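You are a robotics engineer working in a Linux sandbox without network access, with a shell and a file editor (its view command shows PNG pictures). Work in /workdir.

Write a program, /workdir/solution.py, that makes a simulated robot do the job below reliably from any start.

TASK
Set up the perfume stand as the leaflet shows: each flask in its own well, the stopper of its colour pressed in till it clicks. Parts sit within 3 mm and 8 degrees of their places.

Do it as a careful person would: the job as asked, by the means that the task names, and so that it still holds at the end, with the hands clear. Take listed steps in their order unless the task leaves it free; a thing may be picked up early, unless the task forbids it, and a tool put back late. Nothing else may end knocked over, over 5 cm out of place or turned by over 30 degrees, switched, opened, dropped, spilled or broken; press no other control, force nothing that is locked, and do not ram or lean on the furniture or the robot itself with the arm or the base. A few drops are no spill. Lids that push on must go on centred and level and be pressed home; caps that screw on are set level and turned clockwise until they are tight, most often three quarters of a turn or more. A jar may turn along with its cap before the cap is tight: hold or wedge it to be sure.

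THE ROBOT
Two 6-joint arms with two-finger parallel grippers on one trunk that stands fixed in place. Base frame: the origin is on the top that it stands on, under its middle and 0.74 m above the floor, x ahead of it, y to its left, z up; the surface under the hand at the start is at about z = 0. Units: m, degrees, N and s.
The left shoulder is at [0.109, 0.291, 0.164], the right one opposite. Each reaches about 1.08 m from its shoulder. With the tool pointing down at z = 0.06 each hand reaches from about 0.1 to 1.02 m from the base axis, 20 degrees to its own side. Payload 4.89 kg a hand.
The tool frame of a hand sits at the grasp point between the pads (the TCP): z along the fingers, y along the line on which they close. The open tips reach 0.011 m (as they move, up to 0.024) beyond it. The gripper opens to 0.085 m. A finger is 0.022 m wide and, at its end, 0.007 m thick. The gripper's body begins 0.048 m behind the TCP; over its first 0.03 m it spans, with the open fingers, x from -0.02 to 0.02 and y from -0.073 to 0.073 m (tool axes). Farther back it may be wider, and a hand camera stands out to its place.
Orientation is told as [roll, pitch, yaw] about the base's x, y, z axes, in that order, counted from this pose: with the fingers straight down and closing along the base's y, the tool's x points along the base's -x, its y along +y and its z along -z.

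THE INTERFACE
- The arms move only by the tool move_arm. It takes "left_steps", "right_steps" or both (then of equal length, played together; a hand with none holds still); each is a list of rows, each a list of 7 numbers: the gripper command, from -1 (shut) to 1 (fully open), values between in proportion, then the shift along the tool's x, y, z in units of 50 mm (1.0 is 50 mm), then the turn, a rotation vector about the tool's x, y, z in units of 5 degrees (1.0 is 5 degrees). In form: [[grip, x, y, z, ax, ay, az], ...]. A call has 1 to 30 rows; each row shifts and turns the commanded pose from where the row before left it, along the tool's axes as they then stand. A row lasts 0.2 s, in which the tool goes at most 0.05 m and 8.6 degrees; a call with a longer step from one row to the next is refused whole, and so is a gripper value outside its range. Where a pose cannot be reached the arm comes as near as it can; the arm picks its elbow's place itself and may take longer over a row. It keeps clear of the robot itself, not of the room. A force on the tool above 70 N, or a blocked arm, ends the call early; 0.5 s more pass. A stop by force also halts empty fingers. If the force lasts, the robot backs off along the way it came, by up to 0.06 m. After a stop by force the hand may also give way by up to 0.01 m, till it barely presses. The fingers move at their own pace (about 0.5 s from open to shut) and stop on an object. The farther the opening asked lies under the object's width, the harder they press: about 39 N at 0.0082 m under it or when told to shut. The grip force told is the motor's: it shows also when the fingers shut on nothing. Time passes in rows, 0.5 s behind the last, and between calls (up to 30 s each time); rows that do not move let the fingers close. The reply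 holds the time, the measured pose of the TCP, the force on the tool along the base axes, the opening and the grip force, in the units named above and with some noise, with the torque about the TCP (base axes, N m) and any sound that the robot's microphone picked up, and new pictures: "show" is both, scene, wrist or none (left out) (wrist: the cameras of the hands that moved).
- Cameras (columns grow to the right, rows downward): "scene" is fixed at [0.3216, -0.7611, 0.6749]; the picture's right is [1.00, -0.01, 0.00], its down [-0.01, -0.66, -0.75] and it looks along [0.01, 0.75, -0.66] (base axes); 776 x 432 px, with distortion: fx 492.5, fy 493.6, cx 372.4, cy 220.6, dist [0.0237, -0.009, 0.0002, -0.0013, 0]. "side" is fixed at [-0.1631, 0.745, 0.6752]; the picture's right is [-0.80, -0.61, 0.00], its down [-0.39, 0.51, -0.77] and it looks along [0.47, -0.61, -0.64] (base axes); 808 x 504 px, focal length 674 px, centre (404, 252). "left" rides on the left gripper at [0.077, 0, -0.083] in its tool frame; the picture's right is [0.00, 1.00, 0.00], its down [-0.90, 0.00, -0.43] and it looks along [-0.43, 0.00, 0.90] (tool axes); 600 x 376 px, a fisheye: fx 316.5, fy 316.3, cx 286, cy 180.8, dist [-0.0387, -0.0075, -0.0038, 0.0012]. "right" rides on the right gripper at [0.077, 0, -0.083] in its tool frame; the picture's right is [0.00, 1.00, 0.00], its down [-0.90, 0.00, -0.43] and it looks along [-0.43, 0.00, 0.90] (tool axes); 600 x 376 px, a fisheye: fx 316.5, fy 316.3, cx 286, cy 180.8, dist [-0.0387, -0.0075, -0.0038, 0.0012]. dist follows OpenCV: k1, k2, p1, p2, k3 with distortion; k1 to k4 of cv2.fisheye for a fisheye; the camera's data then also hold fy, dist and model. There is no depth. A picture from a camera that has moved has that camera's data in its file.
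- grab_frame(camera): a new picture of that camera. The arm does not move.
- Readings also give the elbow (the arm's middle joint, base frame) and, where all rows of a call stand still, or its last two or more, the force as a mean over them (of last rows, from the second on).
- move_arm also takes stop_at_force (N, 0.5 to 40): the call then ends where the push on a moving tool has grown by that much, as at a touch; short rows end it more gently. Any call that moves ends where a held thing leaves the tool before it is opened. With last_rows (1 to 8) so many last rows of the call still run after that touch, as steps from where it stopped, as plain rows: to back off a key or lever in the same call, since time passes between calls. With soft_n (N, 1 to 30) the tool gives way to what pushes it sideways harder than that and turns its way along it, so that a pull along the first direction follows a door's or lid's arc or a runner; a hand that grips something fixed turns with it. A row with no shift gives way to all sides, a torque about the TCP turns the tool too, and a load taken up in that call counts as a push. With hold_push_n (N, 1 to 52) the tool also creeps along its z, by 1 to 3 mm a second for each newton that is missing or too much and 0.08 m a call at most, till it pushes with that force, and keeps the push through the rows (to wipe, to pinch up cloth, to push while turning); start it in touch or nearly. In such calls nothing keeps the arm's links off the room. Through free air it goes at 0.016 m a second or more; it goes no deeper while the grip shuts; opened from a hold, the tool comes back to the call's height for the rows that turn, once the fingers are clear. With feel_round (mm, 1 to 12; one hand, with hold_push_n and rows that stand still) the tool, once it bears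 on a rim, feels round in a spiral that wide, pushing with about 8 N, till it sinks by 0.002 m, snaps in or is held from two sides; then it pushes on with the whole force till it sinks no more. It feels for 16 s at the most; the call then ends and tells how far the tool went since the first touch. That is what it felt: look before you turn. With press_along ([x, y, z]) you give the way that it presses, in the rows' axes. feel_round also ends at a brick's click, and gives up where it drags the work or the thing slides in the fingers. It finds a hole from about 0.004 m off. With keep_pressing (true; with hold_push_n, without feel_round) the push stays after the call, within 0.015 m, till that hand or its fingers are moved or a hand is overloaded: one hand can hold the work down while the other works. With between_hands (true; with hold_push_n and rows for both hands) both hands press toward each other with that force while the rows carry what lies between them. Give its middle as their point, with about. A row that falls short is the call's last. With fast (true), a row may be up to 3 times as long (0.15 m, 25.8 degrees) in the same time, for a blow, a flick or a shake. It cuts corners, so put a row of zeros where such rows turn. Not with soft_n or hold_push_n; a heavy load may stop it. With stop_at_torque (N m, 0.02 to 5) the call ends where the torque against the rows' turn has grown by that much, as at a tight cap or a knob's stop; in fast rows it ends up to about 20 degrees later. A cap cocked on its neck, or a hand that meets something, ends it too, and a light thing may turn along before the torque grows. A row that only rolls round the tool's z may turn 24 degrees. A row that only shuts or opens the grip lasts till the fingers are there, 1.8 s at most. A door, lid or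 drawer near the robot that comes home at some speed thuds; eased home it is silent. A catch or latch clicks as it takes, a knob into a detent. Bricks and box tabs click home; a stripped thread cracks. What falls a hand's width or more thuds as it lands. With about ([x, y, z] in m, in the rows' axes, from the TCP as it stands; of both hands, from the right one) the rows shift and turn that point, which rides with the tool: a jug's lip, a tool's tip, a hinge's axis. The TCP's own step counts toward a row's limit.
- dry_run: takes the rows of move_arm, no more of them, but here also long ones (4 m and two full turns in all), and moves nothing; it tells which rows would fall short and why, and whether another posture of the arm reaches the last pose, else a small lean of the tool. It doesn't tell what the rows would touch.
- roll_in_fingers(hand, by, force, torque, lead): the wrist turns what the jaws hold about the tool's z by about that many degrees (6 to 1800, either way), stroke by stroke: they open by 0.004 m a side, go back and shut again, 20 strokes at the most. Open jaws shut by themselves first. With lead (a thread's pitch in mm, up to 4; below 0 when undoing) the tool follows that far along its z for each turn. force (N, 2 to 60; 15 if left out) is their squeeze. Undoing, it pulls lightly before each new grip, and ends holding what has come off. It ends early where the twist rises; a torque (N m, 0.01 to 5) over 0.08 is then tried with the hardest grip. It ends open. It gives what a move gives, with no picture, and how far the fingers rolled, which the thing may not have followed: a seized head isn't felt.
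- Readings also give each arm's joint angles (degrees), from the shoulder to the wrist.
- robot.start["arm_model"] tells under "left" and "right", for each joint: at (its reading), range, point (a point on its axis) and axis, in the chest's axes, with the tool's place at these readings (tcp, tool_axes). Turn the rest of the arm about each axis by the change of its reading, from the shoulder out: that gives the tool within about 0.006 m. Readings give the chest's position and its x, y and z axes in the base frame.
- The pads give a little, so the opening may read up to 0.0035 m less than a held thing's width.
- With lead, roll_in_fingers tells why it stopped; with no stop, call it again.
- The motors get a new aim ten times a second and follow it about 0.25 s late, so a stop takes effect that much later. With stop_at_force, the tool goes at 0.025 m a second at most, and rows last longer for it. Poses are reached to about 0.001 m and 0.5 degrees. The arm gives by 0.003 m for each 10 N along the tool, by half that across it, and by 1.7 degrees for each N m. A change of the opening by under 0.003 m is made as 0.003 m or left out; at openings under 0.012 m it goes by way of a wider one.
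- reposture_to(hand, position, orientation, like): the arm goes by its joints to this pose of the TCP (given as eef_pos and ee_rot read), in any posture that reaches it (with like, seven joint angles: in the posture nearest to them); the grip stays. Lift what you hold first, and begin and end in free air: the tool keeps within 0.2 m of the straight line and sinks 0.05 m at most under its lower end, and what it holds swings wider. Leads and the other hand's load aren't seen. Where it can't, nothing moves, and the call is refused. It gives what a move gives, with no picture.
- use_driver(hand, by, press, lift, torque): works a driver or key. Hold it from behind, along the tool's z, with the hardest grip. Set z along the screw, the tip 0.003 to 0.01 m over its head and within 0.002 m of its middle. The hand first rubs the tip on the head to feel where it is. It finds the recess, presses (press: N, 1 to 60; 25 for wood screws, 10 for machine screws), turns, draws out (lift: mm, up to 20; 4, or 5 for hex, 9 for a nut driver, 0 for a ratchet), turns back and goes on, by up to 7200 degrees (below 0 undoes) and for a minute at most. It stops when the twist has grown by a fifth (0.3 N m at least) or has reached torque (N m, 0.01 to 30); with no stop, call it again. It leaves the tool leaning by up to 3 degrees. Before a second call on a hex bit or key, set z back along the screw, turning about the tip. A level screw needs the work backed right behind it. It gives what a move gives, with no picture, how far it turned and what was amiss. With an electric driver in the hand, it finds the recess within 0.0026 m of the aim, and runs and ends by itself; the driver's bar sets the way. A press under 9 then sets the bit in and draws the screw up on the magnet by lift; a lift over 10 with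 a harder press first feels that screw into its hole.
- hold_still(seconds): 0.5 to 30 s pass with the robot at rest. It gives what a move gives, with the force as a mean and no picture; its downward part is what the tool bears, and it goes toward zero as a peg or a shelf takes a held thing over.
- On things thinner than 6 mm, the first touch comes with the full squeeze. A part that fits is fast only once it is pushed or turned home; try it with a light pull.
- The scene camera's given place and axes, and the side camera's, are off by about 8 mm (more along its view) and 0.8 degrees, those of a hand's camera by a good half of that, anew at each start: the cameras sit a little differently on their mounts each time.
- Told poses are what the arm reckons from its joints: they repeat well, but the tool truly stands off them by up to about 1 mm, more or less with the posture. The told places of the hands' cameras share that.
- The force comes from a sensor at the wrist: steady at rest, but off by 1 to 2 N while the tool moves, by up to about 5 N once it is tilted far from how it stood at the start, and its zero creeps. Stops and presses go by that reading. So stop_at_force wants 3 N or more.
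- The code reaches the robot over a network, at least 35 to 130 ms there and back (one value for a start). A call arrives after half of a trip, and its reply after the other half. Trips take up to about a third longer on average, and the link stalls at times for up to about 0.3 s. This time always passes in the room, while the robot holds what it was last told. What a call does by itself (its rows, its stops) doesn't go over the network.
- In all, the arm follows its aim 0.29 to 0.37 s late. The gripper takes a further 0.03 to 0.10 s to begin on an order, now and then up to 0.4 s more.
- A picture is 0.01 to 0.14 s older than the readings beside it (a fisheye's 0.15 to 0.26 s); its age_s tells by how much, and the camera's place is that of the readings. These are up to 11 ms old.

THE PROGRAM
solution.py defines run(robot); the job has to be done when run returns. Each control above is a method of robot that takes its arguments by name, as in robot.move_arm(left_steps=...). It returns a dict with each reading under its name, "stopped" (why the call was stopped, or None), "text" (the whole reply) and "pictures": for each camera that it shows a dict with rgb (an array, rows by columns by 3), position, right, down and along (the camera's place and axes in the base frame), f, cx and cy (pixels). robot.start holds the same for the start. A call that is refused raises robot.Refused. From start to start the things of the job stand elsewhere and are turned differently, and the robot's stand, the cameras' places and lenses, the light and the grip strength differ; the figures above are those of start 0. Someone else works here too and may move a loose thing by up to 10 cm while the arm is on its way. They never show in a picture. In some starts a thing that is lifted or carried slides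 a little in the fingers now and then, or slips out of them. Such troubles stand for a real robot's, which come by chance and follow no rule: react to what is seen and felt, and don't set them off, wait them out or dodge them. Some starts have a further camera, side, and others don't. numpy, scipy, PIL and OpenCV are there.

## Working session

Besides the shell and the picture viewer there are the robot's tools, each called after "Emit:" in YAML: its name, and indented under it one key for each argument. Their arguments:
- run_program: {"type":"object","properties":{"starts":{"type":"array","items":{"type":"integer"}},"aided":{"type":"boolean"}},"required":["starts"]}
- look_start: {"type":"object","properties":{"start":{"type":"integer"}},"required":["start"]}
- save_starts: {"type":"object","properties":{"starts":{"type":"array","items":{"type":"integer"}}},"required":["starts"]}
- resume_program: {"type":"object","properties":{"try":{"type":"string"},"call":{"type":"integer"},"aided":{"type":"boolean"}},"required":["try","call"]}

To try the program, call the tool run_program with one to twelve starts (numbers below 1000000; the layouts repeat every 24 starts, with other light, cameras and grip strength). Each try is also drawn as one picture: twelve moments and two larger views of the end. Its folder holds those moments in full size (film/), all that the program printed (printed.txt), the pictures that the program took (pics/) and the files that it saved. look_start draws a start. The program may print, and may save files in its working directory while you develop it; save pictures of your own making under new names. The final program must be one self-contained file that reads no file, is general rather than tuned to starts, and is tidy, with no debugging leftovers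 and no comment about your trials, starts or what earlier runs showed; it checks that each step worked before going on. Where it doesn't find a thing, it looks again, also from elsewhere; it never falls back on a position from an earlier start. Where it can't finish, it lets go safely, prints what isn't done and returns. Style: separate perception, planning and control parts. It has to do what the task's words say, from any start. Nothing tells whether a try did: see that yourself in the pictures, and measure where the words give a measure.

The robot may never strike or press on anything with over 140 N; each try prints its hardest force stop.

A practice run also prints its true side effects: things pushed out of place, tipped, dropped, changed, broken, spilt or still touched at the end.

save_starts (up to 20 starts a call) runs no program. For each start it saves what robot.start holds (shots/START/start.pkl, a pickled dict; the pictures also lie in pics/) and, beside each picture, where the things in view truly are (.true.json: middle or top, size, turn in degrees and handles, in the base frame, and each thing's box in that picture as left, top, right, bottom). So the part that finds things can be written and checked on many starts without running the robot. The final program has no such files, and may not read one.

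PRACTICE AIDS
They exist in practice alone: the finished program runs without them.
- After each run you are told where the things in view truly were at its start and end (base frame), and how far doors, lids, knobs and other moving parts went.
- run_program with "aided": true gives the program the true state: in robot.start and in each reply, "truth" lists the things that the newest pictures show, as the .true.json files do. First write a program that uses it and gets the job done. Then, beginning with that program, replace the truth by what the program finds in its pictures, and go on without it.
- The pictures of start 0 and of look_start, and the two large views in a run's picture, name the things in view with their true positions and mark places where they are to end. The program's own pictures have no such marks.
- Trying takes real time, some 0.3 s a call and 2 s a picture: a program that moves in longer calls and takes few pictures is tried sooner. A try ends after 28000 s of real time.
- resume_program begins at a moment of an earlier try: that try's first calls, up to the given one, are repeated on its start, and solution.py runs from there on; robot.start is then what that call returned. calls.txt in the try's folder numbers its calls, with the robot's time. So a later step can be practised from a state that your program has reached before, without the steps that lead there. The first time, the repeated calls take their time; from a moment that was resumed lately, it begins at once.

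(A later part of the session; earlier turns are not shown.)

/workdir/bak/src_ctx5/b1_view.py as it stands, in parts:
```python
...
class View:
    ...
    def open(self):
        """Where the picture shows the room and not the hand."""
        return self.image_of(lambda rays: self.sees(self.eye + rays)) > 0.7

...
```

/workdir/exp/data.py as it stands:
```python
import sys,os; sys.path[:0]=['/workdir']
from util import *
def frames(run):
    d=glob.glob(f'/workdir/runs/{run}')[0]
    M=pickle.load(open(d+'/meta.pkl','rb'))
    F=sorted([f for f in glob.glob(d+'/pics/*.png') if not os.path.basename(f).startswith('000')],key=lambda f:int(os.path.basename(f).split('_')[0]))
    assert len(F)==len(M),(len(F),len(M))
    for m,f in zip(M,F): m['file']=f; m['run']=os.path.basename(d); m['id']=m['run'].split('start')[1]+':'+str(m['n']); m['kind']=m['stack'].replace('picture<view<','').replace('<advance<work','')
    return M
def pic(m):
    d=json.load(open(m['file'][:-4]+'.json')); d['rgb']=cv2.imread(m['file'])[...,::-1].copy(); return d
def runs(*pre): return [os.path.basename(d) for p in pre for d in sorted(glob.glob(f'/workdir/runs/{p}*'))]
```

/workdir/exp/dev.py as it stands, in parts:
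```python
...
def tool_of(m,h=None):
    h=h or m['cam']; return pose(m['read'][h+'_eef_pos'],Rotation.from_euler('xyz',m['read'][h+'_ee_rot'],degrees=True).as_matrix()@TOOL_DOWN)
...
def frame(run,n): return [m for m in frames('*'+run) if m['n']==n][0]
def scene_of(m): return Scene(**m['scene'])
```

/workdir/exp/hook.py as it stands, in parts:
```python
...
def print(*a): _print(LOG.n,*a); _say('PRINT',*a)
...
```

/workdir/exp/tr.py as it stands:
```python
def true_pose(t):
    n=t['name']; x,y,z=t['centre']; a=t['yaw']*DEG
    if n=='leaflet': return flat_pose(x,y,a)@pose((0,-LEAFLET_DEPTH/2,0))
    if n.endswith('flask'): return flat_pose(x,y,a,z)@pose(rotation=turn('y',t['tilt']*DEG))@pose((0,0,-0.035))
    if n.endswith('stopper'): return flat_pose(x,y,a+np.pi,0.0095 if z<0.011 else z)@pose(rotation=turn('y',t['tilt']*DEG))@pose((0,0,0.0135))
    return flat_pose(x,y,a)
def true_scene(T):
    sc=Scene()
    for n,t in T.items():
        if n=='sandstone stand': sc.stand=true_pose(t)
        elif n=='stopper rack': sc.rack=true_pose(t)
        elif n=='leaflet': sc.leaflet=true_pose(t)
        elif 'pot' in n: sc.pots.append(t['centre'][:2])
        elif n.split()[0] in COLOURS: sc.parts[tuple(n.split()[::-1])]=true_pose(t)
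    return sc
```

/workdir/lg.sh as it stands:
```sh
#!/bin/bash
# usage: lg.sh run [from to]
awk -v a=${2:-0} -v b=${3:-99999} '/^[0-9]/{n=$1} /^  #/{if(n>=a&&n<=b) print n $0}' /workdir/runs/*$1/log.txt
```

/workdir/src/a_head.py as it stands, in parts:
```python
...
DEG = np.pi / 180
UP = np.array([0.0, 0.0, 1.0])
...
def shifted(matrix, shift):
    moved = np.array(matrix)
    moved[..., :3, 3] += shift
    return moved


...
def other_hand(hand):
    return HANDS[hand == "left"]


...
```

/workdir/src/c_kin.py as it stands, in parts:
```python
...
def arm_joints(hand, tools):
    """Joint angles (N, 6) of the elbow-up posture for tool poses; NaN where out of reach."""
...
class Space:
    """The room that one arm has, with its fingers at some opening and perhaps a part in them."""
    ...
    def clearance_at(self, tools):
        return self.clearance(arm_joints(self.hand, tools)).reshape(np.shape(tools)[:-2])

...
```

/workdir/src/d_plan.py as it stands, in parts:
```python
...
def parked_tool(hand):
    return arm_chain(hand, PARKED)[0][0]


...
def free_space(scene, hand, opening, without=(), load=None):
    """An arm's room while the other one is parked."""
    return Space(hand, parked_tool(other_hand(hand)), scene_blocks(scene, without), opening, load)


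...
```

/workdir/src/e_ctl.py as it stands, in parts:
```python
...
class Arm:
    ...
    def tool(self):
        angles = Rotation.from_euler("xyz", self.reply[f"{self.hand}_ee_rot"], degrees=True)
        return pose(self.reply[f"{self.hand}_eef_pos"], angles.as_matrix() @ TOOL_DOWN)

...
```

Emit:
run_program:
  starts: [91,92,93,94,95,96]
  aided: true

```text
start 91: the program ran to its end; ended at 912 s after 553 calls; force stops 0; side effects: none; picture: runs/026_start91/film.png
truly, at the start (base frame, m): sandstone stand middle [0.15, 0.124, 0.018], turned 92.0 degrees; red flask middle [0.343, 0.18, 0.035], turned -129.0 degrees; orange flask middle [0.242, 0.017, 0.035], turned 91.0 degrees; green flask middle [0.329, 0.313, 0.035], turned 162.0 degrees; blue flask middle [0.435, 0.479, 0.035], turned -170.0 degrees; red stopper middle [0.356, -0.156, 0.01], turned 142.0 degrees; orange stopper middle [0.166, -0.242, 0.01], turned 134.0 degrees; green stopper middle [0.345, -0.04, 0.01], turned -139.0 degrees; blue stopper middle [0.221, -0.337, 0.01], turned -97.0 degrees; leaflet middle [0.536, 0.126, 0.133], turned -78.0 degrees; clay pot middle [0.61, 0.64, 0.046], turned -90.0 degrees; clay pot middle [0.59, -0.4, 0.046], turned -90.0 degrees; stopper rack middle [0.25, -0.18, 0.02], turned -90.0 degrees
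truly, at the end (base frame, m): sandstone stand middle [0.15, 0.124, 0.018], turned 92.0 degrees; red flask middle [0.145, 0.018, 0.054], turned -163.0 degrees; orange flask middle [0.143, 0.088, 0.054], turned 91.0 degrees; green flask middle [0.141, 0.158, 0.054], turned 91.0 degrees; blue flask middle [0.14, 0.229, 0.054], turned 92.0 degrees; red stopper middle [0.145, 0.018, 0.09], turned 9.0 degrees; orange stopper middle [0.143, 0.088, 0.09], turned 37.0 degrees; green stopper middle [0.141, 0.158, 0.09], turned -178.0 degrees; blue stopper middle [0.14, 0.229, 0.09], turned -147.0 degrees
98 FAULT stand [ 0.026 -0.067  0.   ]
143 FAULT stand [0.088 0.006 0.   ]
196 FAULT stand [-0.028 -0.005  0.   ]
275 FAULT stand [0.067 0.065 0.   ]
320 Setback: the green stopper is no longer where it was.
376 FAULT stand [ 0.052 -0.026  0.   ]
380 Setback: the green stopper is no longer where it was.
553 The perfume stand is set up.

start 92: the program ran to its end; ended at 908 s after 575 calls; force stops 0; side effects: none; picture: runs/026_start92/film.png
truly, at the start (base frame, m): sandstone stand middle [0.229, -0.025, 0.018], turned 88.0 degrees; red flask middle [0.298, 0.341, 0.035], turned 179.0 degrees; orange flask middle [0.196, 0.325, 0.035], turned -41.0 degrees; green flask middle [0.312, 0.213, 0.035], turned 39.0 degrees; blue flask middle [0.34, 0.275, 0.035], turned 26.0 degrees; red stopper middle [0.136, -0.064, 0.01], turned -41.0 degrees; orange stopper middle [0.378, -0.217, 0.01], turned 162.0 degrees; green stopper middle [0.305, -0.202, 0.01], turned 1.0 degrees; blue stopper middle [0.348, -0.28, 0.01], turned 118.0 degrees; leaflet middle [0.551, 0.056, 0.133], turned -93.0 degrees; clay pot middle [0.59, -0.55, 0.046], turned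 -90.0 degrees; clay pot middle [0.61, 0.49, 0.046], turned -90.0 degrees
truly, at the end (base frame, m): sandstone stand middle [0.229, -0.025, 0.018], turned 88.0 degrees; red flask middle [0.217, -0.13, 0.054], turned 99.0 degrees; orange flask middle [0.22, -0.059, 0.054], turned -92.0 degrees; green flask middle [0.223, 0.011, 0.054], turned 27.0 degrees; blue flask middle [0.226, 0.081, 0.054], turned -92.0 degrees; red stopper middle [0.217, -0.13, 0.09], turned -63.0 degrees; orange stopper middle [0.22, -0.059, 0.09], turned -27.0 degrees; green stopper middle [0.223, 0.011, 0.09], turned -2.0 degrees; blue stopper middle [0.226, 0.081, 0.09], turned -16.0 degrees
101 FAULT stand [ 0.012 -0.057  0.   ]
150 FAULT stand [-0.082  0.002  0.   ]
195 Setback: the left arm stopped in row 4 (left hand): the held thing left the tool.
237 FAULT stand [-0.027  0.004  0.   ]
322 FAULT stand [0.068 0.014 0.   ]
389 FAULT stand [0.051 0.014 0.   ]
393 Setback: the blue stopper is no longer where it was.
575 The perfume stand is set up.

start 93: the program ran to its end; ended at 1000 s after 627 calls; force stops 0; side effects: none; picture: runs/026_start93/film.png
truly, at the start (base frame, m): sandstone stand middle [0.334, -0.053, 0.018], turned -103.0 degrees; red flask middle [0.279, 0.358, 0.035], turned -179.0 degrees; orange flask middle [0.21, 0.322, 0.035], turned -96.0 degrees; green flask middle [0.323, 0.238, 0.035], turned -13.0 degrees; blue flask middle [0.171, 0.128, 0.035], turned 25.0 degrees; red stopper middle [0.23, -0.382, 0.01], turned 116.0 degrees; orange stopper middle [0.164, -0.066, 0.01], turned -47.0 degrees; green stopper middle [0.198, -0.319, 0.01], turned -149.0 degrees; blue stopper middle [0.398, -0.256, 0.01], turned 108.0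 degrees; leaflet middle [0.575, 0.085, 0.133], turned -84.0 degrees; stopper rack middle [0.3, -0.33, 0.02], turned -90.0 degrees; clay pot middle [0.66, 0.49, 0.046], turned -90.0 degrees; clay pot middle [0.64, -0.55, 0.046], turned -90.0 degrees
truly, at the end (base frame, m): sandstone stand middle [0.334, -0.053, 0.018], turned -103.0 degrees; red flask middle [0.365, 0.048, 0.054], turned 170.0 degrees; orange flask middle [0.35, -0.02, 0.054], turned -103.0 degrees; green flask middle [0.335, -0.088, 0.054], turned -43.0 degrees; blue flask middle [0.319, -0.157, 0.054], turned 78.0 degrees; red stopper middle [0.365, 0.048, 0.09], turned -137.0 degrees; orange stopper middle [0.35, -0.02, 0.09], turned 90.0 degrees; green stopper middle [0.335, -0.088, 0.09], turned 167.0 degrees; blue stopper middle [0.319, -0.157, 0.09], turned -53.0 degrees
96 FAULT stand [ 0.023 -0.088  0.   ]
142 FAULT stand [-0.082  0.014  0.   ]
194 FAULT stand [ 0.026 -0.002  0.   ]
272 FAULT stand [ 0.054 -0.071  0.   ]
356 FAULT stand [ 0.048 -0.026  0.   ]
360 Setback: the orange stopper is no longer where it was.
495 Setback: the right arm stopped in row 6 (right hand): the held thing left the tool.
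543 Setback: the right arm stopped in row 15 (right hand): the held thing left the tool.
627 The perfume stand is set up.

start 94: the program ran to its end; ended at 1253 s after 747 calls; force stops 0; side effects: none; picture: runs/026_start94/film.png
truly, at the start (base frame, m): sandstone stand middle [0.209, -0.132, 0.018], turned 25.0 degrees; red flask middle [0.323, 0.051, 0.035], turned 141.0 degrees; orange flask middle [0.081, 0.203, 0.035], turned -7.0 degrees; green flask middle [0.343, 0.174, 0.035], turned -16.0 degrees; blue flask middle [0.54, 0.11, 0.035], turned -90.0 degrees; red stopper middle [0.226, -0.527, 0.01], turned 81.0 degrees; orange stopper middle [0.391, -0.523, 0.01], turned 77.0 degrees; green stopper middle [0.351, -0.283, 0.01], turned 36.0 degrees; blue stopper middle [0.223, -0.473, 0.01], turned -57.0 degrees; leaflet middle [0.563, -0.21, 0.133], turned -92.0 degrees; brass pillar middle [0.28, -1.141, 0.051], turned -90.0 degrees; brass pillar middle [0.28, -1.187, 0.051], turned -90.0 degrees; clay pot middle [0.66, -0.93, 0.046], turned -90.0 degrees
truly, at the end (base frame, m): sandstone stand middle [0.209, -0.132, 0.018], turned 25.0 degrees; red flask middle [0.11, -0.169, 0.054], turned 119.0 degrees; orange flask middle [0.173, -0.14, 0.054], turned -65.0 degrees; green flask middle [0.237, -0.11, 0.054], turned -36.0 degrees; blue flask middle [0.301, -0.081, 0.054], turned -155.0 degrees; red stopper middle [0.11, -0.169, 0.09], turned -158.0 degrees; orange stopper middle [0.173, -0.14, 0.09], turned 127.0 degrees; green stopper middle [0.237, -0.11, 0.09], turned -57.0 degrees; blue stopper middle [0.301, -0.081, 0.09], turned -62.0 degrees
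100 FAULT stand [-0.048 -0.021  0.   ]
147 FAULT stand [-0.037  0.075  0.   ]
200 FAULT stand [ 0.013 -0.026  0.   ]
281 FAULT stand [-0.01  -0.071  0.   ]
281 Setback: no clear way for the arm.
283 Setback: no clear way for the arm.
285 Setback: no clear way for the arm.
287 Setback: no clear way for the arm.
331 Setback: no clear way for the arm.
333 Setback: no clear way for the arm.
335 Setback: no clear way for the arm.
338 Setback: no clear way for the arm.
386 Setback: no clear way for the arm.
389 Setback: no clear way for the arm.
391 Setback: no clear way for the arm.
393 Setback: no clear way for the arm.
482 FAULT stand [ 0.004 -0.062  0.   ]
486 Setback: the green stopper is no longer where it was.
747 The perfume stand is set up.

start 95: the program ran to its end; ended at 785 s after 492 calls; force stops 0; side effects: none; picture: runs/026_start95/film.png
truly, at the start (base frame, m): sandstone stand middle [0.293, -0.018, 0.018], turned -77.0 degrees; red flask middle [0.401, 0.34, 0.035], turned 143.0 degrees; orange flask middle [0.098, 0.273, 0.035], turned -125.0 degrees; green flask middle [0.329, 0.21, 0.035], turned 59.0 degrees; blue flask middle [0.062, 0.089, 0.035], turned 18.0 degrees; red stopper middle [0.417, -0.325, 0.01], turned 147.0 degrees; orange stopper middle [0.215, -0.223, 0.01], turned 23.0 degrees; green stopper middle [0.482, -0.33, 0.01], turned -1.0 degrees; blue stopper middle [0.306, -0.207, 0.01], turned 8.0 degrees; leaflet middle [0.535, 0.005, 0.133], turned -99.0 degrees; stopper rack middle [0.369, -0.365, 0.02], turned -79.0 degrees; clay pot middle [0.64, -0.55, 0.046], turned -90.0 degrees; clay pot middle [0.66, 0.49, 0.046], turned -90.0 degrees
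truly, at the end (base frame, m): sandstone stand middle [0.293, -0.018, 0.018], turned -77.0 degrees; red flask middle [0.277, 0.087, 0.054], turned 92.0 degrees; orange flask middle [0.293, 0.018, 0.054], turned -167.0 degrees; green flask middle [0.308, -0.05, 0.054], turned 43.0 degrees; blue flask middle [0.324, -0.118, 0.054], turned 103.0 degrees; red stopper middle [0.277, 0.087, 0.09], turned -158.0 degrees; orange stopper middle [0.293, 0.018, 0.09], turned 40.0 degrees; green stopper middle [0.308, -0.05, 0.09], turned 24.0 degrees; blue stopper middle [0.324, -0.118, 0.09], turned 176.0 degrees
98 FAULT stand [-0.047  0.05   0.   ]
142 FAULT stand [-0.086 -0.016  0.   ]
195 FAULT stand [0.028 0.006 0.   ]
275 FAULT stand [-0.057 -0.022  0.   ]
341 FAULT stand [-0.056 -0.     0.   ]
345 Setback: the orange stopper is no longer where it was.
492 The perfume stand is set up.

start 96: the program ran to its end; ended at 997 s after 665 calls; force stops 0; side effects: none; picture: runs/026_start96/film.png
truly, at the start (base frame, m): sandstone stand middle [0.15, 0.177, 0.018], turned -12.0 degrees; red flask middle [0.246, 0.369, 0.035], turned 27.0 degrees; orange flask middle [0.375, -0.017, 0.035], turned -93.0 degrees; green flask middle [0.19, 0.46, 0.035], turned -76.0 degrees; blue flask middle [0.302, 0.313, 0.035], turned -178.0 degrees; red stopper middle [0.294, -0.092, 0.01], turned 135.0 degrees; orange stopper middle [0.329, 0.055, 0.01], turned -42.0 degrees; green stopper middle [0.214, -0.375, 0.01], turned -36.0 degrees; blue stopper middle [0.425, -0.095, 0.01], turned 15.0 degrees; leaflet middle [0.558, 0.027, 0.133], turned -91.0 degrees; clay pot middle [0.61, 0.59, 0.046], turned -90.0 degrees; stopper rack middle [0.25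, -0.23, 0.02], turned -90.0 degrees
truly, at the end (base frame, m): sandstone stand middle [0.15, 0.177, 0.018], turned -12.0 degrees; red flask middle [0.049, 0.206, 0.054], turned 32.0 degrees; orange flask middle [0.117, 0.191, 0.054], turned -102.0 degrees; green flask middle [0.186, 0.177, 0.054], turned -71.0 degrees; blue flask middle [0.255, 0.163, 0.054], turned 169.0 degrees; red stopper middle [0.049, 0.206, 0.09], turned -150.0 degrees; orange stopper middle [0.117, 0.191, 0.09], turned -45.0 degrees; green stopper middle [0.186, 0.177, 0.09], turned 106.0 degrees; blue stopper middle [0.255, 0.163, 0.09], turned -103.0 degrees
97 FAULT stand [-0.085 -0.003  0.   ]
144 FAULT stand [0.014 0.092 0.   ]
214 FAULT stand [0.009 0.025 0.   ]
293 FAULT stand [0.001 0.069 0.   ]
358 FAULT stand [-0.003  0.058  0.   ]
364 Setback: the red stopper is no longer where it was.
496 Setback: the left arm stopped in row 10 (left hand): the held thing left the tool.
565 Setback: the left arm stopped in row 5 (left hand): the held thing left the tool.
665 The perfume stand is set up.
```

```bash
cd /workdir && export OMP_NUM_THREADS=1 && ./lg.sh 026_start94 265 440 | cut -c1-150; awk '/^[0-9]/{n=$1} n>=280&&n<=294' runs/026_start94/log.txt | cut -c1-220; cat > /tmp/t8.py <<'E'
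exec(open('/workdir/exp/dev.py').read())
np.set_printoptions(precision=3)
m=frame('026_start94',331); sc=scene_of(m); h=m['cam']; tool=tool_of(m)
sp=free_space(sc,h,0.019,load=m['held'])
print(h,tool[:3,3],sp.clearance_at([shifted(tool,UP*r) for r in (0,.01,.03,.05,.1,.2)]),arm_joints(h,tool)/DEG)
e=Space(h,parked_tool(other_hand(h)),[],.019,m['held']); print(e.clearance_at([shifted(tool,UP*r) for r in (0,.01,.03,.05,.1,.2)]))
E
python /tmp/t8.py
```

```text
267  # track_part red stopper v=1 q=[0.59 0.  ] [0.226, -0.527, 0.009] tilt 90 err [0.0, -0.0, -0.5] dtilt -0
272  # track_part red stopper v=1 q=[0.59 0.  ] [0.226, -0.527, 0.009] tilt 90 err [0.2, -0.0, -0.5] dtilt -0
275  # track_part red stopper v=1 q=[0.59 0.  ] [0.226, -0.527, 0.009] tilt 90 err [0.2, 0.3, -0.5] dtilt -0
281  # track_held red stopper q=[0.5  0.51] [0.226, -0.526, 0.055] tilt 91 err [-0.4, -0.3, -0.4] dtilt -0 prior  [-0.4, -0.1, -0.4] dtilt -0
281  # PRINT FAULT stand [-0.01  -0.071  0.   ]
281  # PRINT Setback: no clear way for the arm.
283  # PRINT Setback: no clear way for the arm.
285  # PRINT Setback: no clear way for the arm.
287  # PRINT Setback: no clear way for the arm.
302  # update_boxes q=0.15 [0.198, -0.204] err [-10.8, -71.9] -0.1 [0.321, -0.446] err [-1.7, -0.0] 0.3
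302  # head_shows red stopper v=3 0.00
302  # find_part red stopper [0.45, 0.45, 0.29, 0.25] [0.223, -0.524, 0.009] tilt 90 err [1.3, 2.4, -0.5] dtilt -0
314  # track_part red stopper v=3 q=[0.53 0.  ] [0.222, -0.526, 0.01] tilt 88 err [-0.4, 0.2, -0.4] dtilt -2
317  # track_part red stopper v=1 q=[0.58 0.  ] [0.222, -0.526, 0.009] tilt 90 err [-0.3, -0.1, -0.5] dtilt -0
322  # track_part red stopper v=1 q=[0.6 0. ] [0.222, -0.526, 0.009] tilt 90 err [-0.3, -0.2, -0.5] dtilt -0
325  # track_part red stopper v=1 q=[0.59 0.  ] [0.221, -0.526, 0.009] tilt 90 err [-0.5, -0.1, -0.5] dtilt -0
331  # track_held red stopper q=[0.47 0.47] [0.221, -0.527, 0.054] tilt 90 err [0.2, 0.4, 0.3] dtilt 0 prior  [0.4, 0.3, 0.3] dtilt 0
331  # PRINT Setback: no clear way for the arm.
333  # PRINT Setback: no clear way for the arm.
335  # PRINT Setback: no clear way for the arm.
338  # PRINT Setback: no clear way for the arm.
355  # update_boxes q=0.23 [0.198, -0.204] err [-10.8, -71.9] -0.1 [0.321, -0.446] err [-1.7, -0.0] 0.3
355  # head_shows red stopper v=3 0.00
355  # find_part red stopper [0.53, 0.55, 0.13, 0.17, 0.08] [0.22, -0.526, 0.009] tilt 90 err [-0.3, -0.9, -0.5] dtilt -0
368  # track_part red stopper v=3 q=[0.55 0.  ] [0.22, -0.525, 0.01] tilt 88 err [-0.2, -0.1, -0.4] dtilt -2
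372  # track_part red stopper v=1 q=[0.57 0.  ] [0.22, -0.526, 0.009] tilt 90 err [-0.3, -0.5, -0.5] dtilt -0
377  # track_part red stopper v=1 q=[0.58 0.  ] [0.22, -0.526, 0.009] tilt 90 err [-0.2, -0.5, -0.5] dtilt -0
380  # track_part red stopper v=1 q=[0.57 0.  ] [0.22, -0.525, 0.009] tilt 90 err [-0.1, -0.0, -0.5] dtilt -0
386  # track_held red stopper q=[0.46 0.46] [0.219, -0.525, 0.055] tilt 89 err [0.3, -0.4, 0.2] dtilt 0 prior  [0.5, -0.1, 0.2] dtilt 0
386  # PRINT Setback: no clear way for the arm.
389  # PRINT Setback: no clear way for the arm.
391  # PRINT Setback: no clear way for the arm.
393  # PRINT Setback: no clear way for the arm.
407  # update_boxes q=0.15 [0.198, -0.204] err [-10.8, -71.9] -0.1 [0.321, -0.446] err [-1.7, -0.0] 0.3
407  # head_shows red stopper v=3 0.00
407  # find_part red stopper [0.3, 0.45, 0.29, 0.24] [0.22, -0.526, 0.009] tilt 90 err [-0.4, -2.2, -0.5] dtilt -0
421  # track_part red stopper v=3 q=[0.56 0.  ] [0.22, -0.524, 0.01] tilt 89 err [-0.2, -0.2, -0.4] dtilt -1
425  # update_boxes q=0.57 [0.208, -0.132] err [-0.6, -0.1] -0.2 [0.321, -0.446] err [-1.7, -0.0] 0.3
425  # head_shows green stopper v=1 0.00
425  # find_part green stopper [0.62, 0.61, 0.31, 0.25] [0.351, -0.284, 0.009] tilt 90 err [0.4, -0.7, -0.5] dtilt -0
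437  # track_part green stopper v=3 q=[0.65 0.  ] [0.351, -0.284, 0.009] tilt 90 err [-0.3, -0.5, -0.6] dtilt 0
280 t=451.4 r n=1  [0.2219, -0.5486, 0.0715] [0.0, 45.2, -99.3] F=[-1.0, 0.0, 0.1] w=0.0187   | picture<view<move<advance<attempt<work<attempt
281 PIC right ('stopper', 'red') picture<view<move<advance<attempt<work<attempt
  # track_held red stopper q=[0.5  0.51] [0.226, -0.526, 0.055] tilt 91 err [-0.4, -0.3, -0.4] dtilt -0 prior  [-0.4, -0.1, -0.4] dtilt -0
  # PRINT FAULT stand [-0.01  -0.071  0.   ]
  # PRINT Setback: no clear way for the arm.
282 t=453.9 r n=2  [0.2219, -0.5486, 0.0715] [0.0, 45.2, -99.3] F=[-0.9, 0.3, 0.0] w=0.0187   | free_hand<attempt<recover<work<attempt
283 t=455.1 r n=2  [0.222, -0.5487, 0.0814] [0.0, 45.2, -99.3] F=[-0.7, 0.4, -0.2] w=0.0187   | _reach<follow<line<free_hand<attempt<recover<work<attempt
  # PRINT Setback: no clear way for the arm.
284 t=457.7 r n=2  [0.222, -0.5487, 0.0813] [0.0, 45.2, -99.3] F=[-0.9, 0.0, 0.0] w=0.0187   | free_hand<attempt<recover<work<attempt
285 t=458.9 r n=2  [0.222, -0.5486, 0.0915] [0.0, 45.2, -99.3] F=[-1.1, -0.3, 0.0] w=0.0187   | _reach<follow<line<free_hand<attempt<recover<work<attempt
  # PRINT Setback: no clear way for the arm.
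286 t=461.5 r n=2  [0.222, -0.5487, 0.0915] [0.0, 45.2, -99.3] F=[-1.3, -0.1, 0.2] w=0.0187   | free_hand<attempt<recover<work<attempt
287 t=462.7 r n=2  [0.2221, -0.5488, 0.102] [0.0, 45.2, -99.3] F=[-1.1, 0.3, -0.3] w=0.0187   | _reach<follow<line<free_hand<attempt<recover<work<attempt
  # PRINT Setback: no clear way for the arm.
288 t=469.3 r n=26 {'stop_at_force': 4.0} [0.222, -0.5488, 0.0262] [0.0, 45.2, -99.3] F=[-1.0, -0.3, 1.0] w=0.0187  stopped in row 21 (right hand): the force on the tool changed by as much as was asked; the commanded pos
289 t=470.4 r n=1  [0.222, -0.5488, 0.0262] [0.0, 45.2, -99.3] F=[-1.1, -0.3, 0.7] w=0.0284   | grip<release<attempt<recover<work<attempt
290 t=472.2 r n=5  [0.2219, -0.5486, 0.0716] [0.0, 45.2, -99.3] F=[-0.9, 0.2, 0.0] w=0.0284   | _reach<follow<line<release<attempt<recover<work<attempt
291 t=476.2 r n=16  [0.2779, -0.6362, 0.2093] [30.6, 13.1, 7.6] F=[-0.3, 0.6, -0.8] w=0.0284   | _reach<follow<travel<look<look_around<search<advance<attempt<work<attempt
292 t=477.2 r n=1  [0.2767, -0.6365, 0.2083] [30.8, 12.7, 7.6] F=[-0.1, 0.8, -0.4] w=0.0284   | _reach<follow<travel<look<look_around<search<advance<attempt<work<attempt
293 t=478.2 r n=1  [0.2767, -0.6366, 0.2084] [30.8, 12.7, 7.6] F=[-0.3, 0.8, -0.5] w=0.0284   | picture<view<look<look_around<search<advance<attempt<work<attempt
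294 PIC right ('stopper', 'red') picture<view<look<look_around<search<advance<attempt<work<attempt
right [ 0.218 -0.548  0.072] [ 0.033  0.036  0.032  0.019 -0.001  0.04 ] [[-90.125  -7.433 141.46   89.221  84.194   6.214]]
[ 0.033  0.036  0.032  0.019 -0.001  0.04 ]
```

```bash
cd /workdir && cat build.sh && wc -l src/*.py && cat src/d_plan.py
```

```text
#!/bin/bash
cd /workdir
if [ "$1" = final ]; then cat src/*.py > solution.py; else cat src/*.py exp/tr.py exp/logger.py exp/hook.py > solution.py; fi
python -c "import ast;ast.parse(open('solution.py').read())" && wc -l solution.py
  258 src/a_head.py
  298 src/b1_view.py
  102 src/b2_looks.py
  223 src/b3_things.py
  231 src/c_kin.py
  313 src/d_plan.py
  109 src/e_ctl.py
  454 src/f_job.py
 1988 total
# ---- choosing grasps, places and looks

@dataclass
class Grasp:
    """Where the tool takes a part, how wide the part is there, and how far the fingers open for it."""
    tool: np.ndarray
    in_hand: np.ndarray  # the part's pose in the tool frame
    width: float
    opening: float
    cost: float


@dataclass
class Transfer:
    """Which hand takes a part, how, and to which pose of the part."""
    hand: str
    grasp: Grasp
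    goal: np.ndarray
    cost: float


@dataclass
class Stroke:
    """Which hand rolls a part, from which pose of the tool to which, and where the part then lies."""
    hand: str
    first: np.ndarray
    last: np.ndarray
    goal: np.ndarray
    cost: float


LIFT = {"flask": 35 * MM, "stopper": 45 * MM}
UPRIGHT_TILTS = ((0, 1), (20, 1), (20, -1), (35, 1), (35, -1))  # degrees, side of the camera
BODY_GRIPS = (25, 6)  # mm along it
STEM_GRIPS = ((-28, 9.2, 90), (-41, 3.2, 90), (-47, 3.2, 90),  # mm along it, mm wide, degrees
              (-45, 3.2, 65), (-45, 3.2, 115))
END_GRIPS = ((0, 0), (0, 5), (0, 7.5), (20, 0), (40, 0), (55, 0))  # degrees, mm aside; either way
ROLL_LEANS, ROLL_SLANTS = np.array([0, 15, 30, 45]) * DEG, np.array([0, 25, -25]) * DEG
ROLL_LENGTHS, ROLL_LIFT = np.array([4, 6, 10, 15]) * MM, 30 * MM


def parked_tool(hand):
    return arm_chain(hand, PARKED)[0][0]


def parked_blocks():
    return [item for hand in HANDS for item in robot_blocks(hand, parked_tool(hand))]


def free_space(scene, hand, opening, without=(), load=None):
    """An arm's room while the other one is parked."""
    return Space(hand, parked_tool(other_hand(hand)), scene_blocks(scene, without), opening, load)


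def awkwardness(space, tools, rises=(0,)):
    """A cost for each tool pose and the way straight up from it; infinite where it is blocked."""
    joints = arm_joints(space.hand, [shifted(tools, UP * rise) for rise in rises])
    gaps = space.clearance(joints).reshape(len(rises), -1).min(axis=0)
    slack = joint_slack(joints).reshape(len(rises), -1).min(axis=0)
    cost = 4 * np.exp(-np.abs(gaps) / (6 * MM)) + np.exp(-np.abs(slack) / (8 * DEG))
    return np.where(gaps > 0.5 * MM, cost, np.inf)


def side_grasp(point, closing, approach, overreach):
    """The tool pose whose pads cover `point` and end `overreach` below it."""
    axes = np.stack([np.cross(closing, approach), closing, approach], axis=1)
    across, along = unit(-axes[2, [0, 2]])
    inset = min(FINGER_HALF_WIDTH, overreach / 2 / max(abs(across), 1e-6))
    on_pad = (np.sign(across) * (FINGER_HALF_WIDTH - inset), 0,
              FINGER_TIP - (overreach - inset * abs(across)) / along)
    return pose(point - axes @ on_pad, axes)


def grasps(part, at, to_stand):
    """Ways to take a flask by its neck or a stopper by its head, so that it can be set upright.

    Unless it is `to_stand`, a lying part may also be taken by its body, its stem or its ends.
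    """
    flask = part[0] == "flask"
    axis = at[:3, 2]
    below = unit(axis * axis[2] - UP)
    found = []

    def add(station, width, play, cost, tilt, side, flank=below):
        point = at[:3, 3] + station * axis
        approach = np.sin(tilt * DEG) * flank - np.cos(tilt * DEG) * axis
        if approach[2] > -0.3:
            return
        overreach = min(9 * MM, point[2] - 2 * MM, width / 2 + 3.5 * MM)
        tool = side_grasp(point, side * np.cross(axis, flank), approach, overreach)
        if flask and station > NECK_FOOT:
            corners = apply(tool, [(x * FINGER_HALF_WIDTH, 0, FINGER_TIP) for x in (1, -1)])
            tool = shifted(tool, axis * max(0.0, NECK_FOOT - ((corners - at[:3, 3]) @ axis).min()))
        found.append(Grasp(tool, np.linalg.inv(tool) @ at, width, width + play, cost))

    grip = (NECK_MIDDLE, 2 * NECK_RADIUS) if flask else (0.0, 2 * HEAD_RADIUS)
    if axis[2] > 0.8:
        for spin, (tilt, side) in itertools.product(range(0, 360, 15), UPRIGHT_TILTS):
            add(*grip, 15 * MM, tilt / 7, tilt, side, at[:3, :3] @ turn("z", spin * DEG)[0])
        return found
    girth = np.ptp(OUTLINES[part].mesh @ (np.cross(axis, below) @ at[:3, :3]))
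    flanks = [(station * MM, girth) for station in BODY_GRIPS] if flask else [grip]
    for play, cost in ((12 * MM, 0.0), (6 * MM, 1.0)):
        for tilt in range(24, 67, 7):
            add(*grip, play, cost + abs(tilt - 45) / 25, tilt, 1)
        for side in () if to_stand else (1, -1):
            for place, tilt in itertools.product(flanks, range(60, 136, 15)):
                add(*place, play, cost + abs(tilt - 90) / 45, tilt, side)
            for station, width, tilt in () if flask else STEM_GRIPS:
                add(station * MM, width * MM, play + 3 * MM, cost + 2 - width / 10, tilt, side)
    return found if to_stand or abs(axis[2]) > 0.1 else found + end_grasps(part, at)


def end_grasps(part, at):
    """Ways to take a lying part by its two ends."""
    low, high = (0.0, FLASK_HEIGHT) if part[0] == "flask" else (-WAND_DROP, HEAD_POINT)
    axis, length, found = at[:3, 2], high - low, []
    middle = at[:3, 3] + axis * (low + high) / 2
    for side, way, (lean, aside) in itertools.product((1, -1), (1, -1), END_GRIPS):
        approach = Rotation.from_rotvec(axis * way * lean * DEG).apply(unit(axis * axis[2] - UP))
        tool = (side_grasp(middle, side * axis, approach, (7 if lean else 5.5) * MM)
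                @ pose((way * aside * MM, 0, FINGER_TIP - finger_tip(length))))
        cost = 2.5 + lean / 30 + (aside / 6) ** 2
        found.append(Grasp(tool, np.linalg.inv(tool) @ at, length, length + 9 * MM, cost))
    return found


def clamped(in_hand):
    """How a part sits once the pads have closed on its round flank: centred and square to them."""
    axis = in_hand[:3, 2]
    if abs(axis[1]) > 0.5:
        return in_hand
    squaring = Rotation.from_rotvec(np.cross(axis, unit(axis * (1, 0, 1)))).as_matrix()
    return pose(in_hand[:3, 3] * (1, 0, 1), squaring @ in_hand[:3, :3])


def home_poses(scene, part):
    """All the poses of a part that count as its place."""
    count = SYMMETRY[part[1]] if part[0] == "flask" else 24
    return np.array([scene.home(part) @ flat_pose(0, 0, 2 * np.pi * k / count)
                     for k in range(count)])


def clear_grasps(scene, hand, part, candidates):
    """The grasps that a hand can make, with their whole cost, cheapest first."""
    clear = []
    for opening in sorted({grasp.opening for grasp in candidates}):
        alike = [grasp for grasp in candidates if grasp.opening == opening]
        costs = awkwardness(free_space(scene, hand, opening, [part]),
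                            [grasp.tool for grasp in alike], np.linspace(0, LIFT[part[0]], 4))
        clear += [(cost + grasp.cost, grasp) for cost, grasp in zip(costs, alike) if cost < np.inf]
    return sorted(clear, key=lambda entry: entry[0])


def plan_transfer(scene, part, at, goals, bias):
    """The cheapest way to carry a part to one of the goals, or None.

    `bias(hand, tools)` adds the job's own preferences for tool poses.
    """
    best, candidates = None, grasps(part, at, goals[0, 2, 2] > 0.9)
    for hand in HANDS:
        for cost, grasp in clear_grasps(scene, hand, part, candidates):
            cost += bias(hand, grasp.tool[None])[0]
            if best is not None and cost >= best.cost:
                continue
            places = goals @ np.linalg.inv(grasp.in_hand)
            empty = free_space(scene, hand, grasp.opening, [part, ("flask", part[1])])
            travel = np.abs(arm_joints(hand, places) - arm_joints(hand, grasp.tool)).sum(axis=1)
            costs = (cost + awkwardness(empty, places, (0, LIFT[part[0]]))
                     + 0.1 * np.nan_to_num(travel) + bias(hand, places))
            index = np.argmin(costs)
            if costs[index] < (np.inf if best is None else best.cost):
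                best = Transfer(hand, grasp, goals[index], costs[index])
    return best


def free_spots(scene, part, near):
    """Roomy places on the table, the roomier and nearer first."""
    spots = np.array([(x, y, 0.02) for x in np.arange(0.2, 0.5, 0.03)
                      for y in np.arange(-0.48, 0.45, 0.03)])
    room = block_gaps(scene_blocks(scene, [part]) + parked_blocks(), spots, 0.0)
    worth = np.minimum(room, 0.11) - 0.1 * np.linalg.norm(spots - near, axis=1)
    return [spots[index, :2] for index in np.argsort(-worth) if room[index] > 0.05]


def resting_poses(part, at, spot):
    """Poses of a part at rest on the table at a spot, upright or lying as it is at `at`."""
    rest = on_table(part, at)
    rest[:2, 3] = 0
    return np.array([flat_pose(*spot, yaw) @ rest for yaw in np.arange(0, 360, 30) * DEG])


def plan_move(scene, part, bias):
    """Straight to the part's place if that goes well, else to a spot from where it does.

    A fallen flask is first stood on the table, to be taken anew from above.
    """
    at, goals = scene.parts[part], home_poses(scene, part)
    spots = free_spots(scene, part, at[:3, 3])[:32:4]
    if part[0] == "flask" and at[2, 2] < 0.8 and spots:
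        goals = np.vstack([resting_poses(part, np.eye(4), spot) for spot in spots[::2]])
    direct = plan_transfer(scene, part, at, goals, bias)
    if direct is not None and direct.cost < 4:
        return direct
    candidates = grasps(part, at, False)
    if not any(clear_grasps(scene, hand, part, candidates) for hand in HANDS):
        return None
    for spot in spots:
        stops = resting_poses(part, at, spot)
        onward = [plan_transfer(scene, part, stop, goals, bias) for stop in stops]
        costs = np.array([np.inf if plan is None else plan.cost for plan in onward])
        good = costs < min(costs.min() + 0.5, 6.0)
        detour = plan_transfer(scene, part, at, stops[good], bias) if good.any() else None
        if detour is not None:
            detour.cost += costs.min()
            return detour if direct is None or detour.cost < direct.cost else direct
    return direct


def plan_set_down(scene, hand, part, in_hand, at, width):
    """A pose on the table in which a held part can be left: a flask upright if it can be."""
    space = free_space(scene, hand, width + 10 * MM)
    lying = pose(rotation=TOOL_DOWN) @ in_hand
    for like in (np.eye(4), lying) if part[0] == "flask" else (lying,):
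        for spot in free_spots(scene, part, at[:3, 3])[::3]:
            goals = resting_poses(part, like, spot)
            costs = awkwardness(space, goals @ np.linalg.inv(in_hand), (0, LIFT[part[0]]))
            if costs.min() < 3:
                return goals[costs.argmin()]
    raise Setback(f"there is no place to set the {name_of(part)} down")


def ways_out(scene, part):
    """The directions in which a hemmed-in stopper can roll to where a hand can take it, nearest first.

    Where the tip of its wand is held back, it swings about that tip.
    """
    at, blocks = scene.parts[part], scene_blocks(scene, [part]) + parked_blocks()
    across, tip = unit(np.cross(UP, at[:3, 2])), apply(at, [-UP * WAND_DROP])
    sides = [1, -1]
    for distance, side in itertools.product(np.arange(10, 101, 10) * MM, (1, -1)):
        goal = shifted(at, side * distance * across)
        if block_gaps(blocks, tip + side * distance * across, 0.0)[0] < 5 * MM:
            goal = pose(tip[0], turn("z", side * min(distance / WAND_DROP, 30 * DEG))) @ pose(-tip[0]) @ at
        if block_gaps(blocks, apply(goal, [UP * HEAD_POINT, UP * 0]), 0.0).min() < 5 * MM:
            sides = [other for other in sides if other != side]
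        if side in sides and any(clear_grasps(scene, hand, part, grasps(part, goal, False)) for hand in HANDS):
            yield side * across


def plan_roll(scene, part, bias):
    """One stroke of the shut fingertips that rolls a lying stopper toward more room, or None."""
    at = scene.parts[part]
    if part[0] != "stopper" or abs(at[2, 2]) > 0.1:
        return None
    for way in itertools.islice(ways_out(scene, part), 4):
        strokes = []
        for hand, lean, slant, side, length in itertools.product(HANDS, ROLL_LEANS, ROLL_SLANTS, (1, -1), ROLL_LENGTHS):
            onto = -np.sin(lean) * way - np.cos(lean) * UP
            ahead = np.cos(lean) * way - np.sin(lean) * UP
            axes = np.stack([side * ahead, side * np.cross(onto, ahead), onto], axis=1) @ turn("x", slant)
            touch = at[:3, 3] - HEAD_RADIUS * onto + (FINGER_HALF_WIDTH - length - 2 * MM) * ahead
            first = pose(touch, axes) @ pose((0, -np.sign(slant) * FINGER_THICKNESS, -FINGER_TIP))
            strokes.append(Stroke(hand, first, shifted(first, length * (way + ahead)), shifted(at, length * way),
                                  (abs(lean) + 2 * abs(slant)) / (30 * DEG) - length / (3 * MM)))
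        for hand in HANDS:
            own = [stroke for stroke in strokes if stroke.hand == hand]
            firsts, lasts = np.array([(stroke.first, stroke.last) for stroke in own]).swapaxes(0, 1)
            space = free_space(scene, hand, 0.0, [part])
            costs = awkwardness(space, firsts, (0, ROLL_LIFT)) + awkwardness(space, lasts, (0, ROLL_LIFT))
            for stroke, cost in zip(own, costs / 2 + bias(hand, firsts)):
                stroke.cost += cost
        best = min(strokes, key=lambda stroke: stroke.cost)
        if best.cost < np.inf:
            return best
    return None


def plan_press(scene, part, active, near):
    """The hand, and its pose with the shut fingertips on the point of a stopper that is home."""
    point = apply(scene.home(part), [UP * (HEAD_POINT + FINGER_TIP)])[0]
    tools = [pose(point, turn("z", yaw * DEG) @ TOOL_DOWN) for yaw in range(0, 360, 15)]
    options = []
    for hand in HANDS:
        travel = np.abs(arm_joints(hand, tools) - arm_joints(active, near)).sum(axis=1)
        costs = awkwardness(free_space(scene, hand, 0.0, [part]), tools, (0, 0.03))
        costs += 0.1 * np.nan_to_num(travel) + (hand != active)
        options.append((costs.min(), hand, tools[costs.argmin()]))
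    cost, hand, tool = min(options, key=lambda option: option[0])
    if cost == np.inf:
        raise Setback(f"no hand can press the {name_of(part)}")
    return hand, tool


def plan_looks(space, near, target, distance, lean=0.0, yaw=None):
    """Tool poses, best first, from which the hand's camera sees a point from above.

    `lean` is the wanted slant of the line of sight and `yaw` the wanted turn of the hand.
    """
    sight = turn("y", 15 * DEG)
    tools, costs = [], []
    for slant, spin, stretch in itertools.product((0, 15, 30, 45), range(0, 360, 30), (1, 1.3, 1.7)):
        for bearing in range(0, 360, 45 if slant else 360):
            axes = (turn("zyz", np.array([spin - bearing, slant, bearing]) * DEG)) @ TOOL_DOWN
            camera = target - stretch * distance * axes[:, 2]
            tools.append(pose(camera - axes @ sight @ CAMERA_AT, axes @ sight))
            costs.append(abs(slant * DEG - lean) / (8 * DEG) + 5 * (stretch - 1)
                         + (0 if yaw is None else 3 * abs(wrap(spin * DEG - yaw))))
    travel = np.abs(arm_joints(space.hand, tools) - arm_joints(space.hand, near)).sum(axis=1)
    costs = costs + 3 * awkwardness(space, tools) + 0.25 * np.nan_to_num(travel)
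    return [tools[index] for index in np.argsort(costs)[:5] if costs[index] < np.inf]
```

```bash
cd /workdir && cat /tmp/t8.py; cat exp/dev.py
```

```text
exec(open('/workdir/exp/dev.py').read())
np.set_printoptions(precision=3)
m=frame('026_start94',331); sc=scene_of(m); h=m['cam']; tool=tool_of(m)
sp=free_space(sc,h,0.019,load=m['held'])
print(h,tool[:3,3],sp.clearance_at([shifted(tool,UP*r) for r in (0,.01,.03,.05,.1,.2)]),arm_joints(h,tool)/DEG)
e=Space(h,parked_tool(other_hand(h)),[],.019,m['held']); print(e.clearance_at([shifted(tool,UP*r) for r in (0,.01,.03,.05,.1,.2)]))
exec(open('/workdir/exp/data.py').read())
import time
for f in sorted(glob.glob('/workdir/src/[a-d]*.py'))+['/workdir/exp/tr.py']: exec(compile(open(f).read(),f,'exec'))
np.set_printoptions(precision=2,suppress=True,linewidth=200)
def tool_of(m,h=None):
    h=h or m['cam']; return pose(m['read'][h+'_eef_pos'],Rotation.from_euler('xyz',m['read'][h+'_ee_rot'],degrees=True).as_matrix()@TOOL_DOWN)
CAL=pickle.load(open('/workdir/exp/cal.pkl','rb')) if os.path.exists('/workdir/exp/cal.pkl') else {}
def view(m,mount=None):
    return View(pic(m),mount or Mount(m['mount'] if 'mount' in m else CAL[m['run'],m['cam']][0]),tool_of(m),m['read'][m['cam']+'_grip_width'])
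def overlay(v,items,k=1,box=None):
    im=np.clip(v.rgb,0,255).astype(np.uint8); o=np.zeros(2)
    if box is not None:
        c=np.round(v.project(box[0])).astype(int); r=box[1]; o=c-r; im=cv2.warpAffine(im,np.float32([[1,0,-o[0]],[0,1,-o[1]]]),(2*r,2*r))
    im=up(im,k)
    for outline,at,bl in items:
        for p in Edges(v,outline,at,bl).pixels: cv2.circle(im,tuple(np.int32(((p-o+.5)*k-.5)*16).tolist()),8,(0,255,255),-1,16,4)
    return im
def everything(*p): return [m for r in runs(*(p or ('012','013'))) for m in frames(r)]
def frame(run,n): return [m for m in frames('*'+run) if m['n']==n][0]
def scene_of(m): return Scene(**m['scene'])
```

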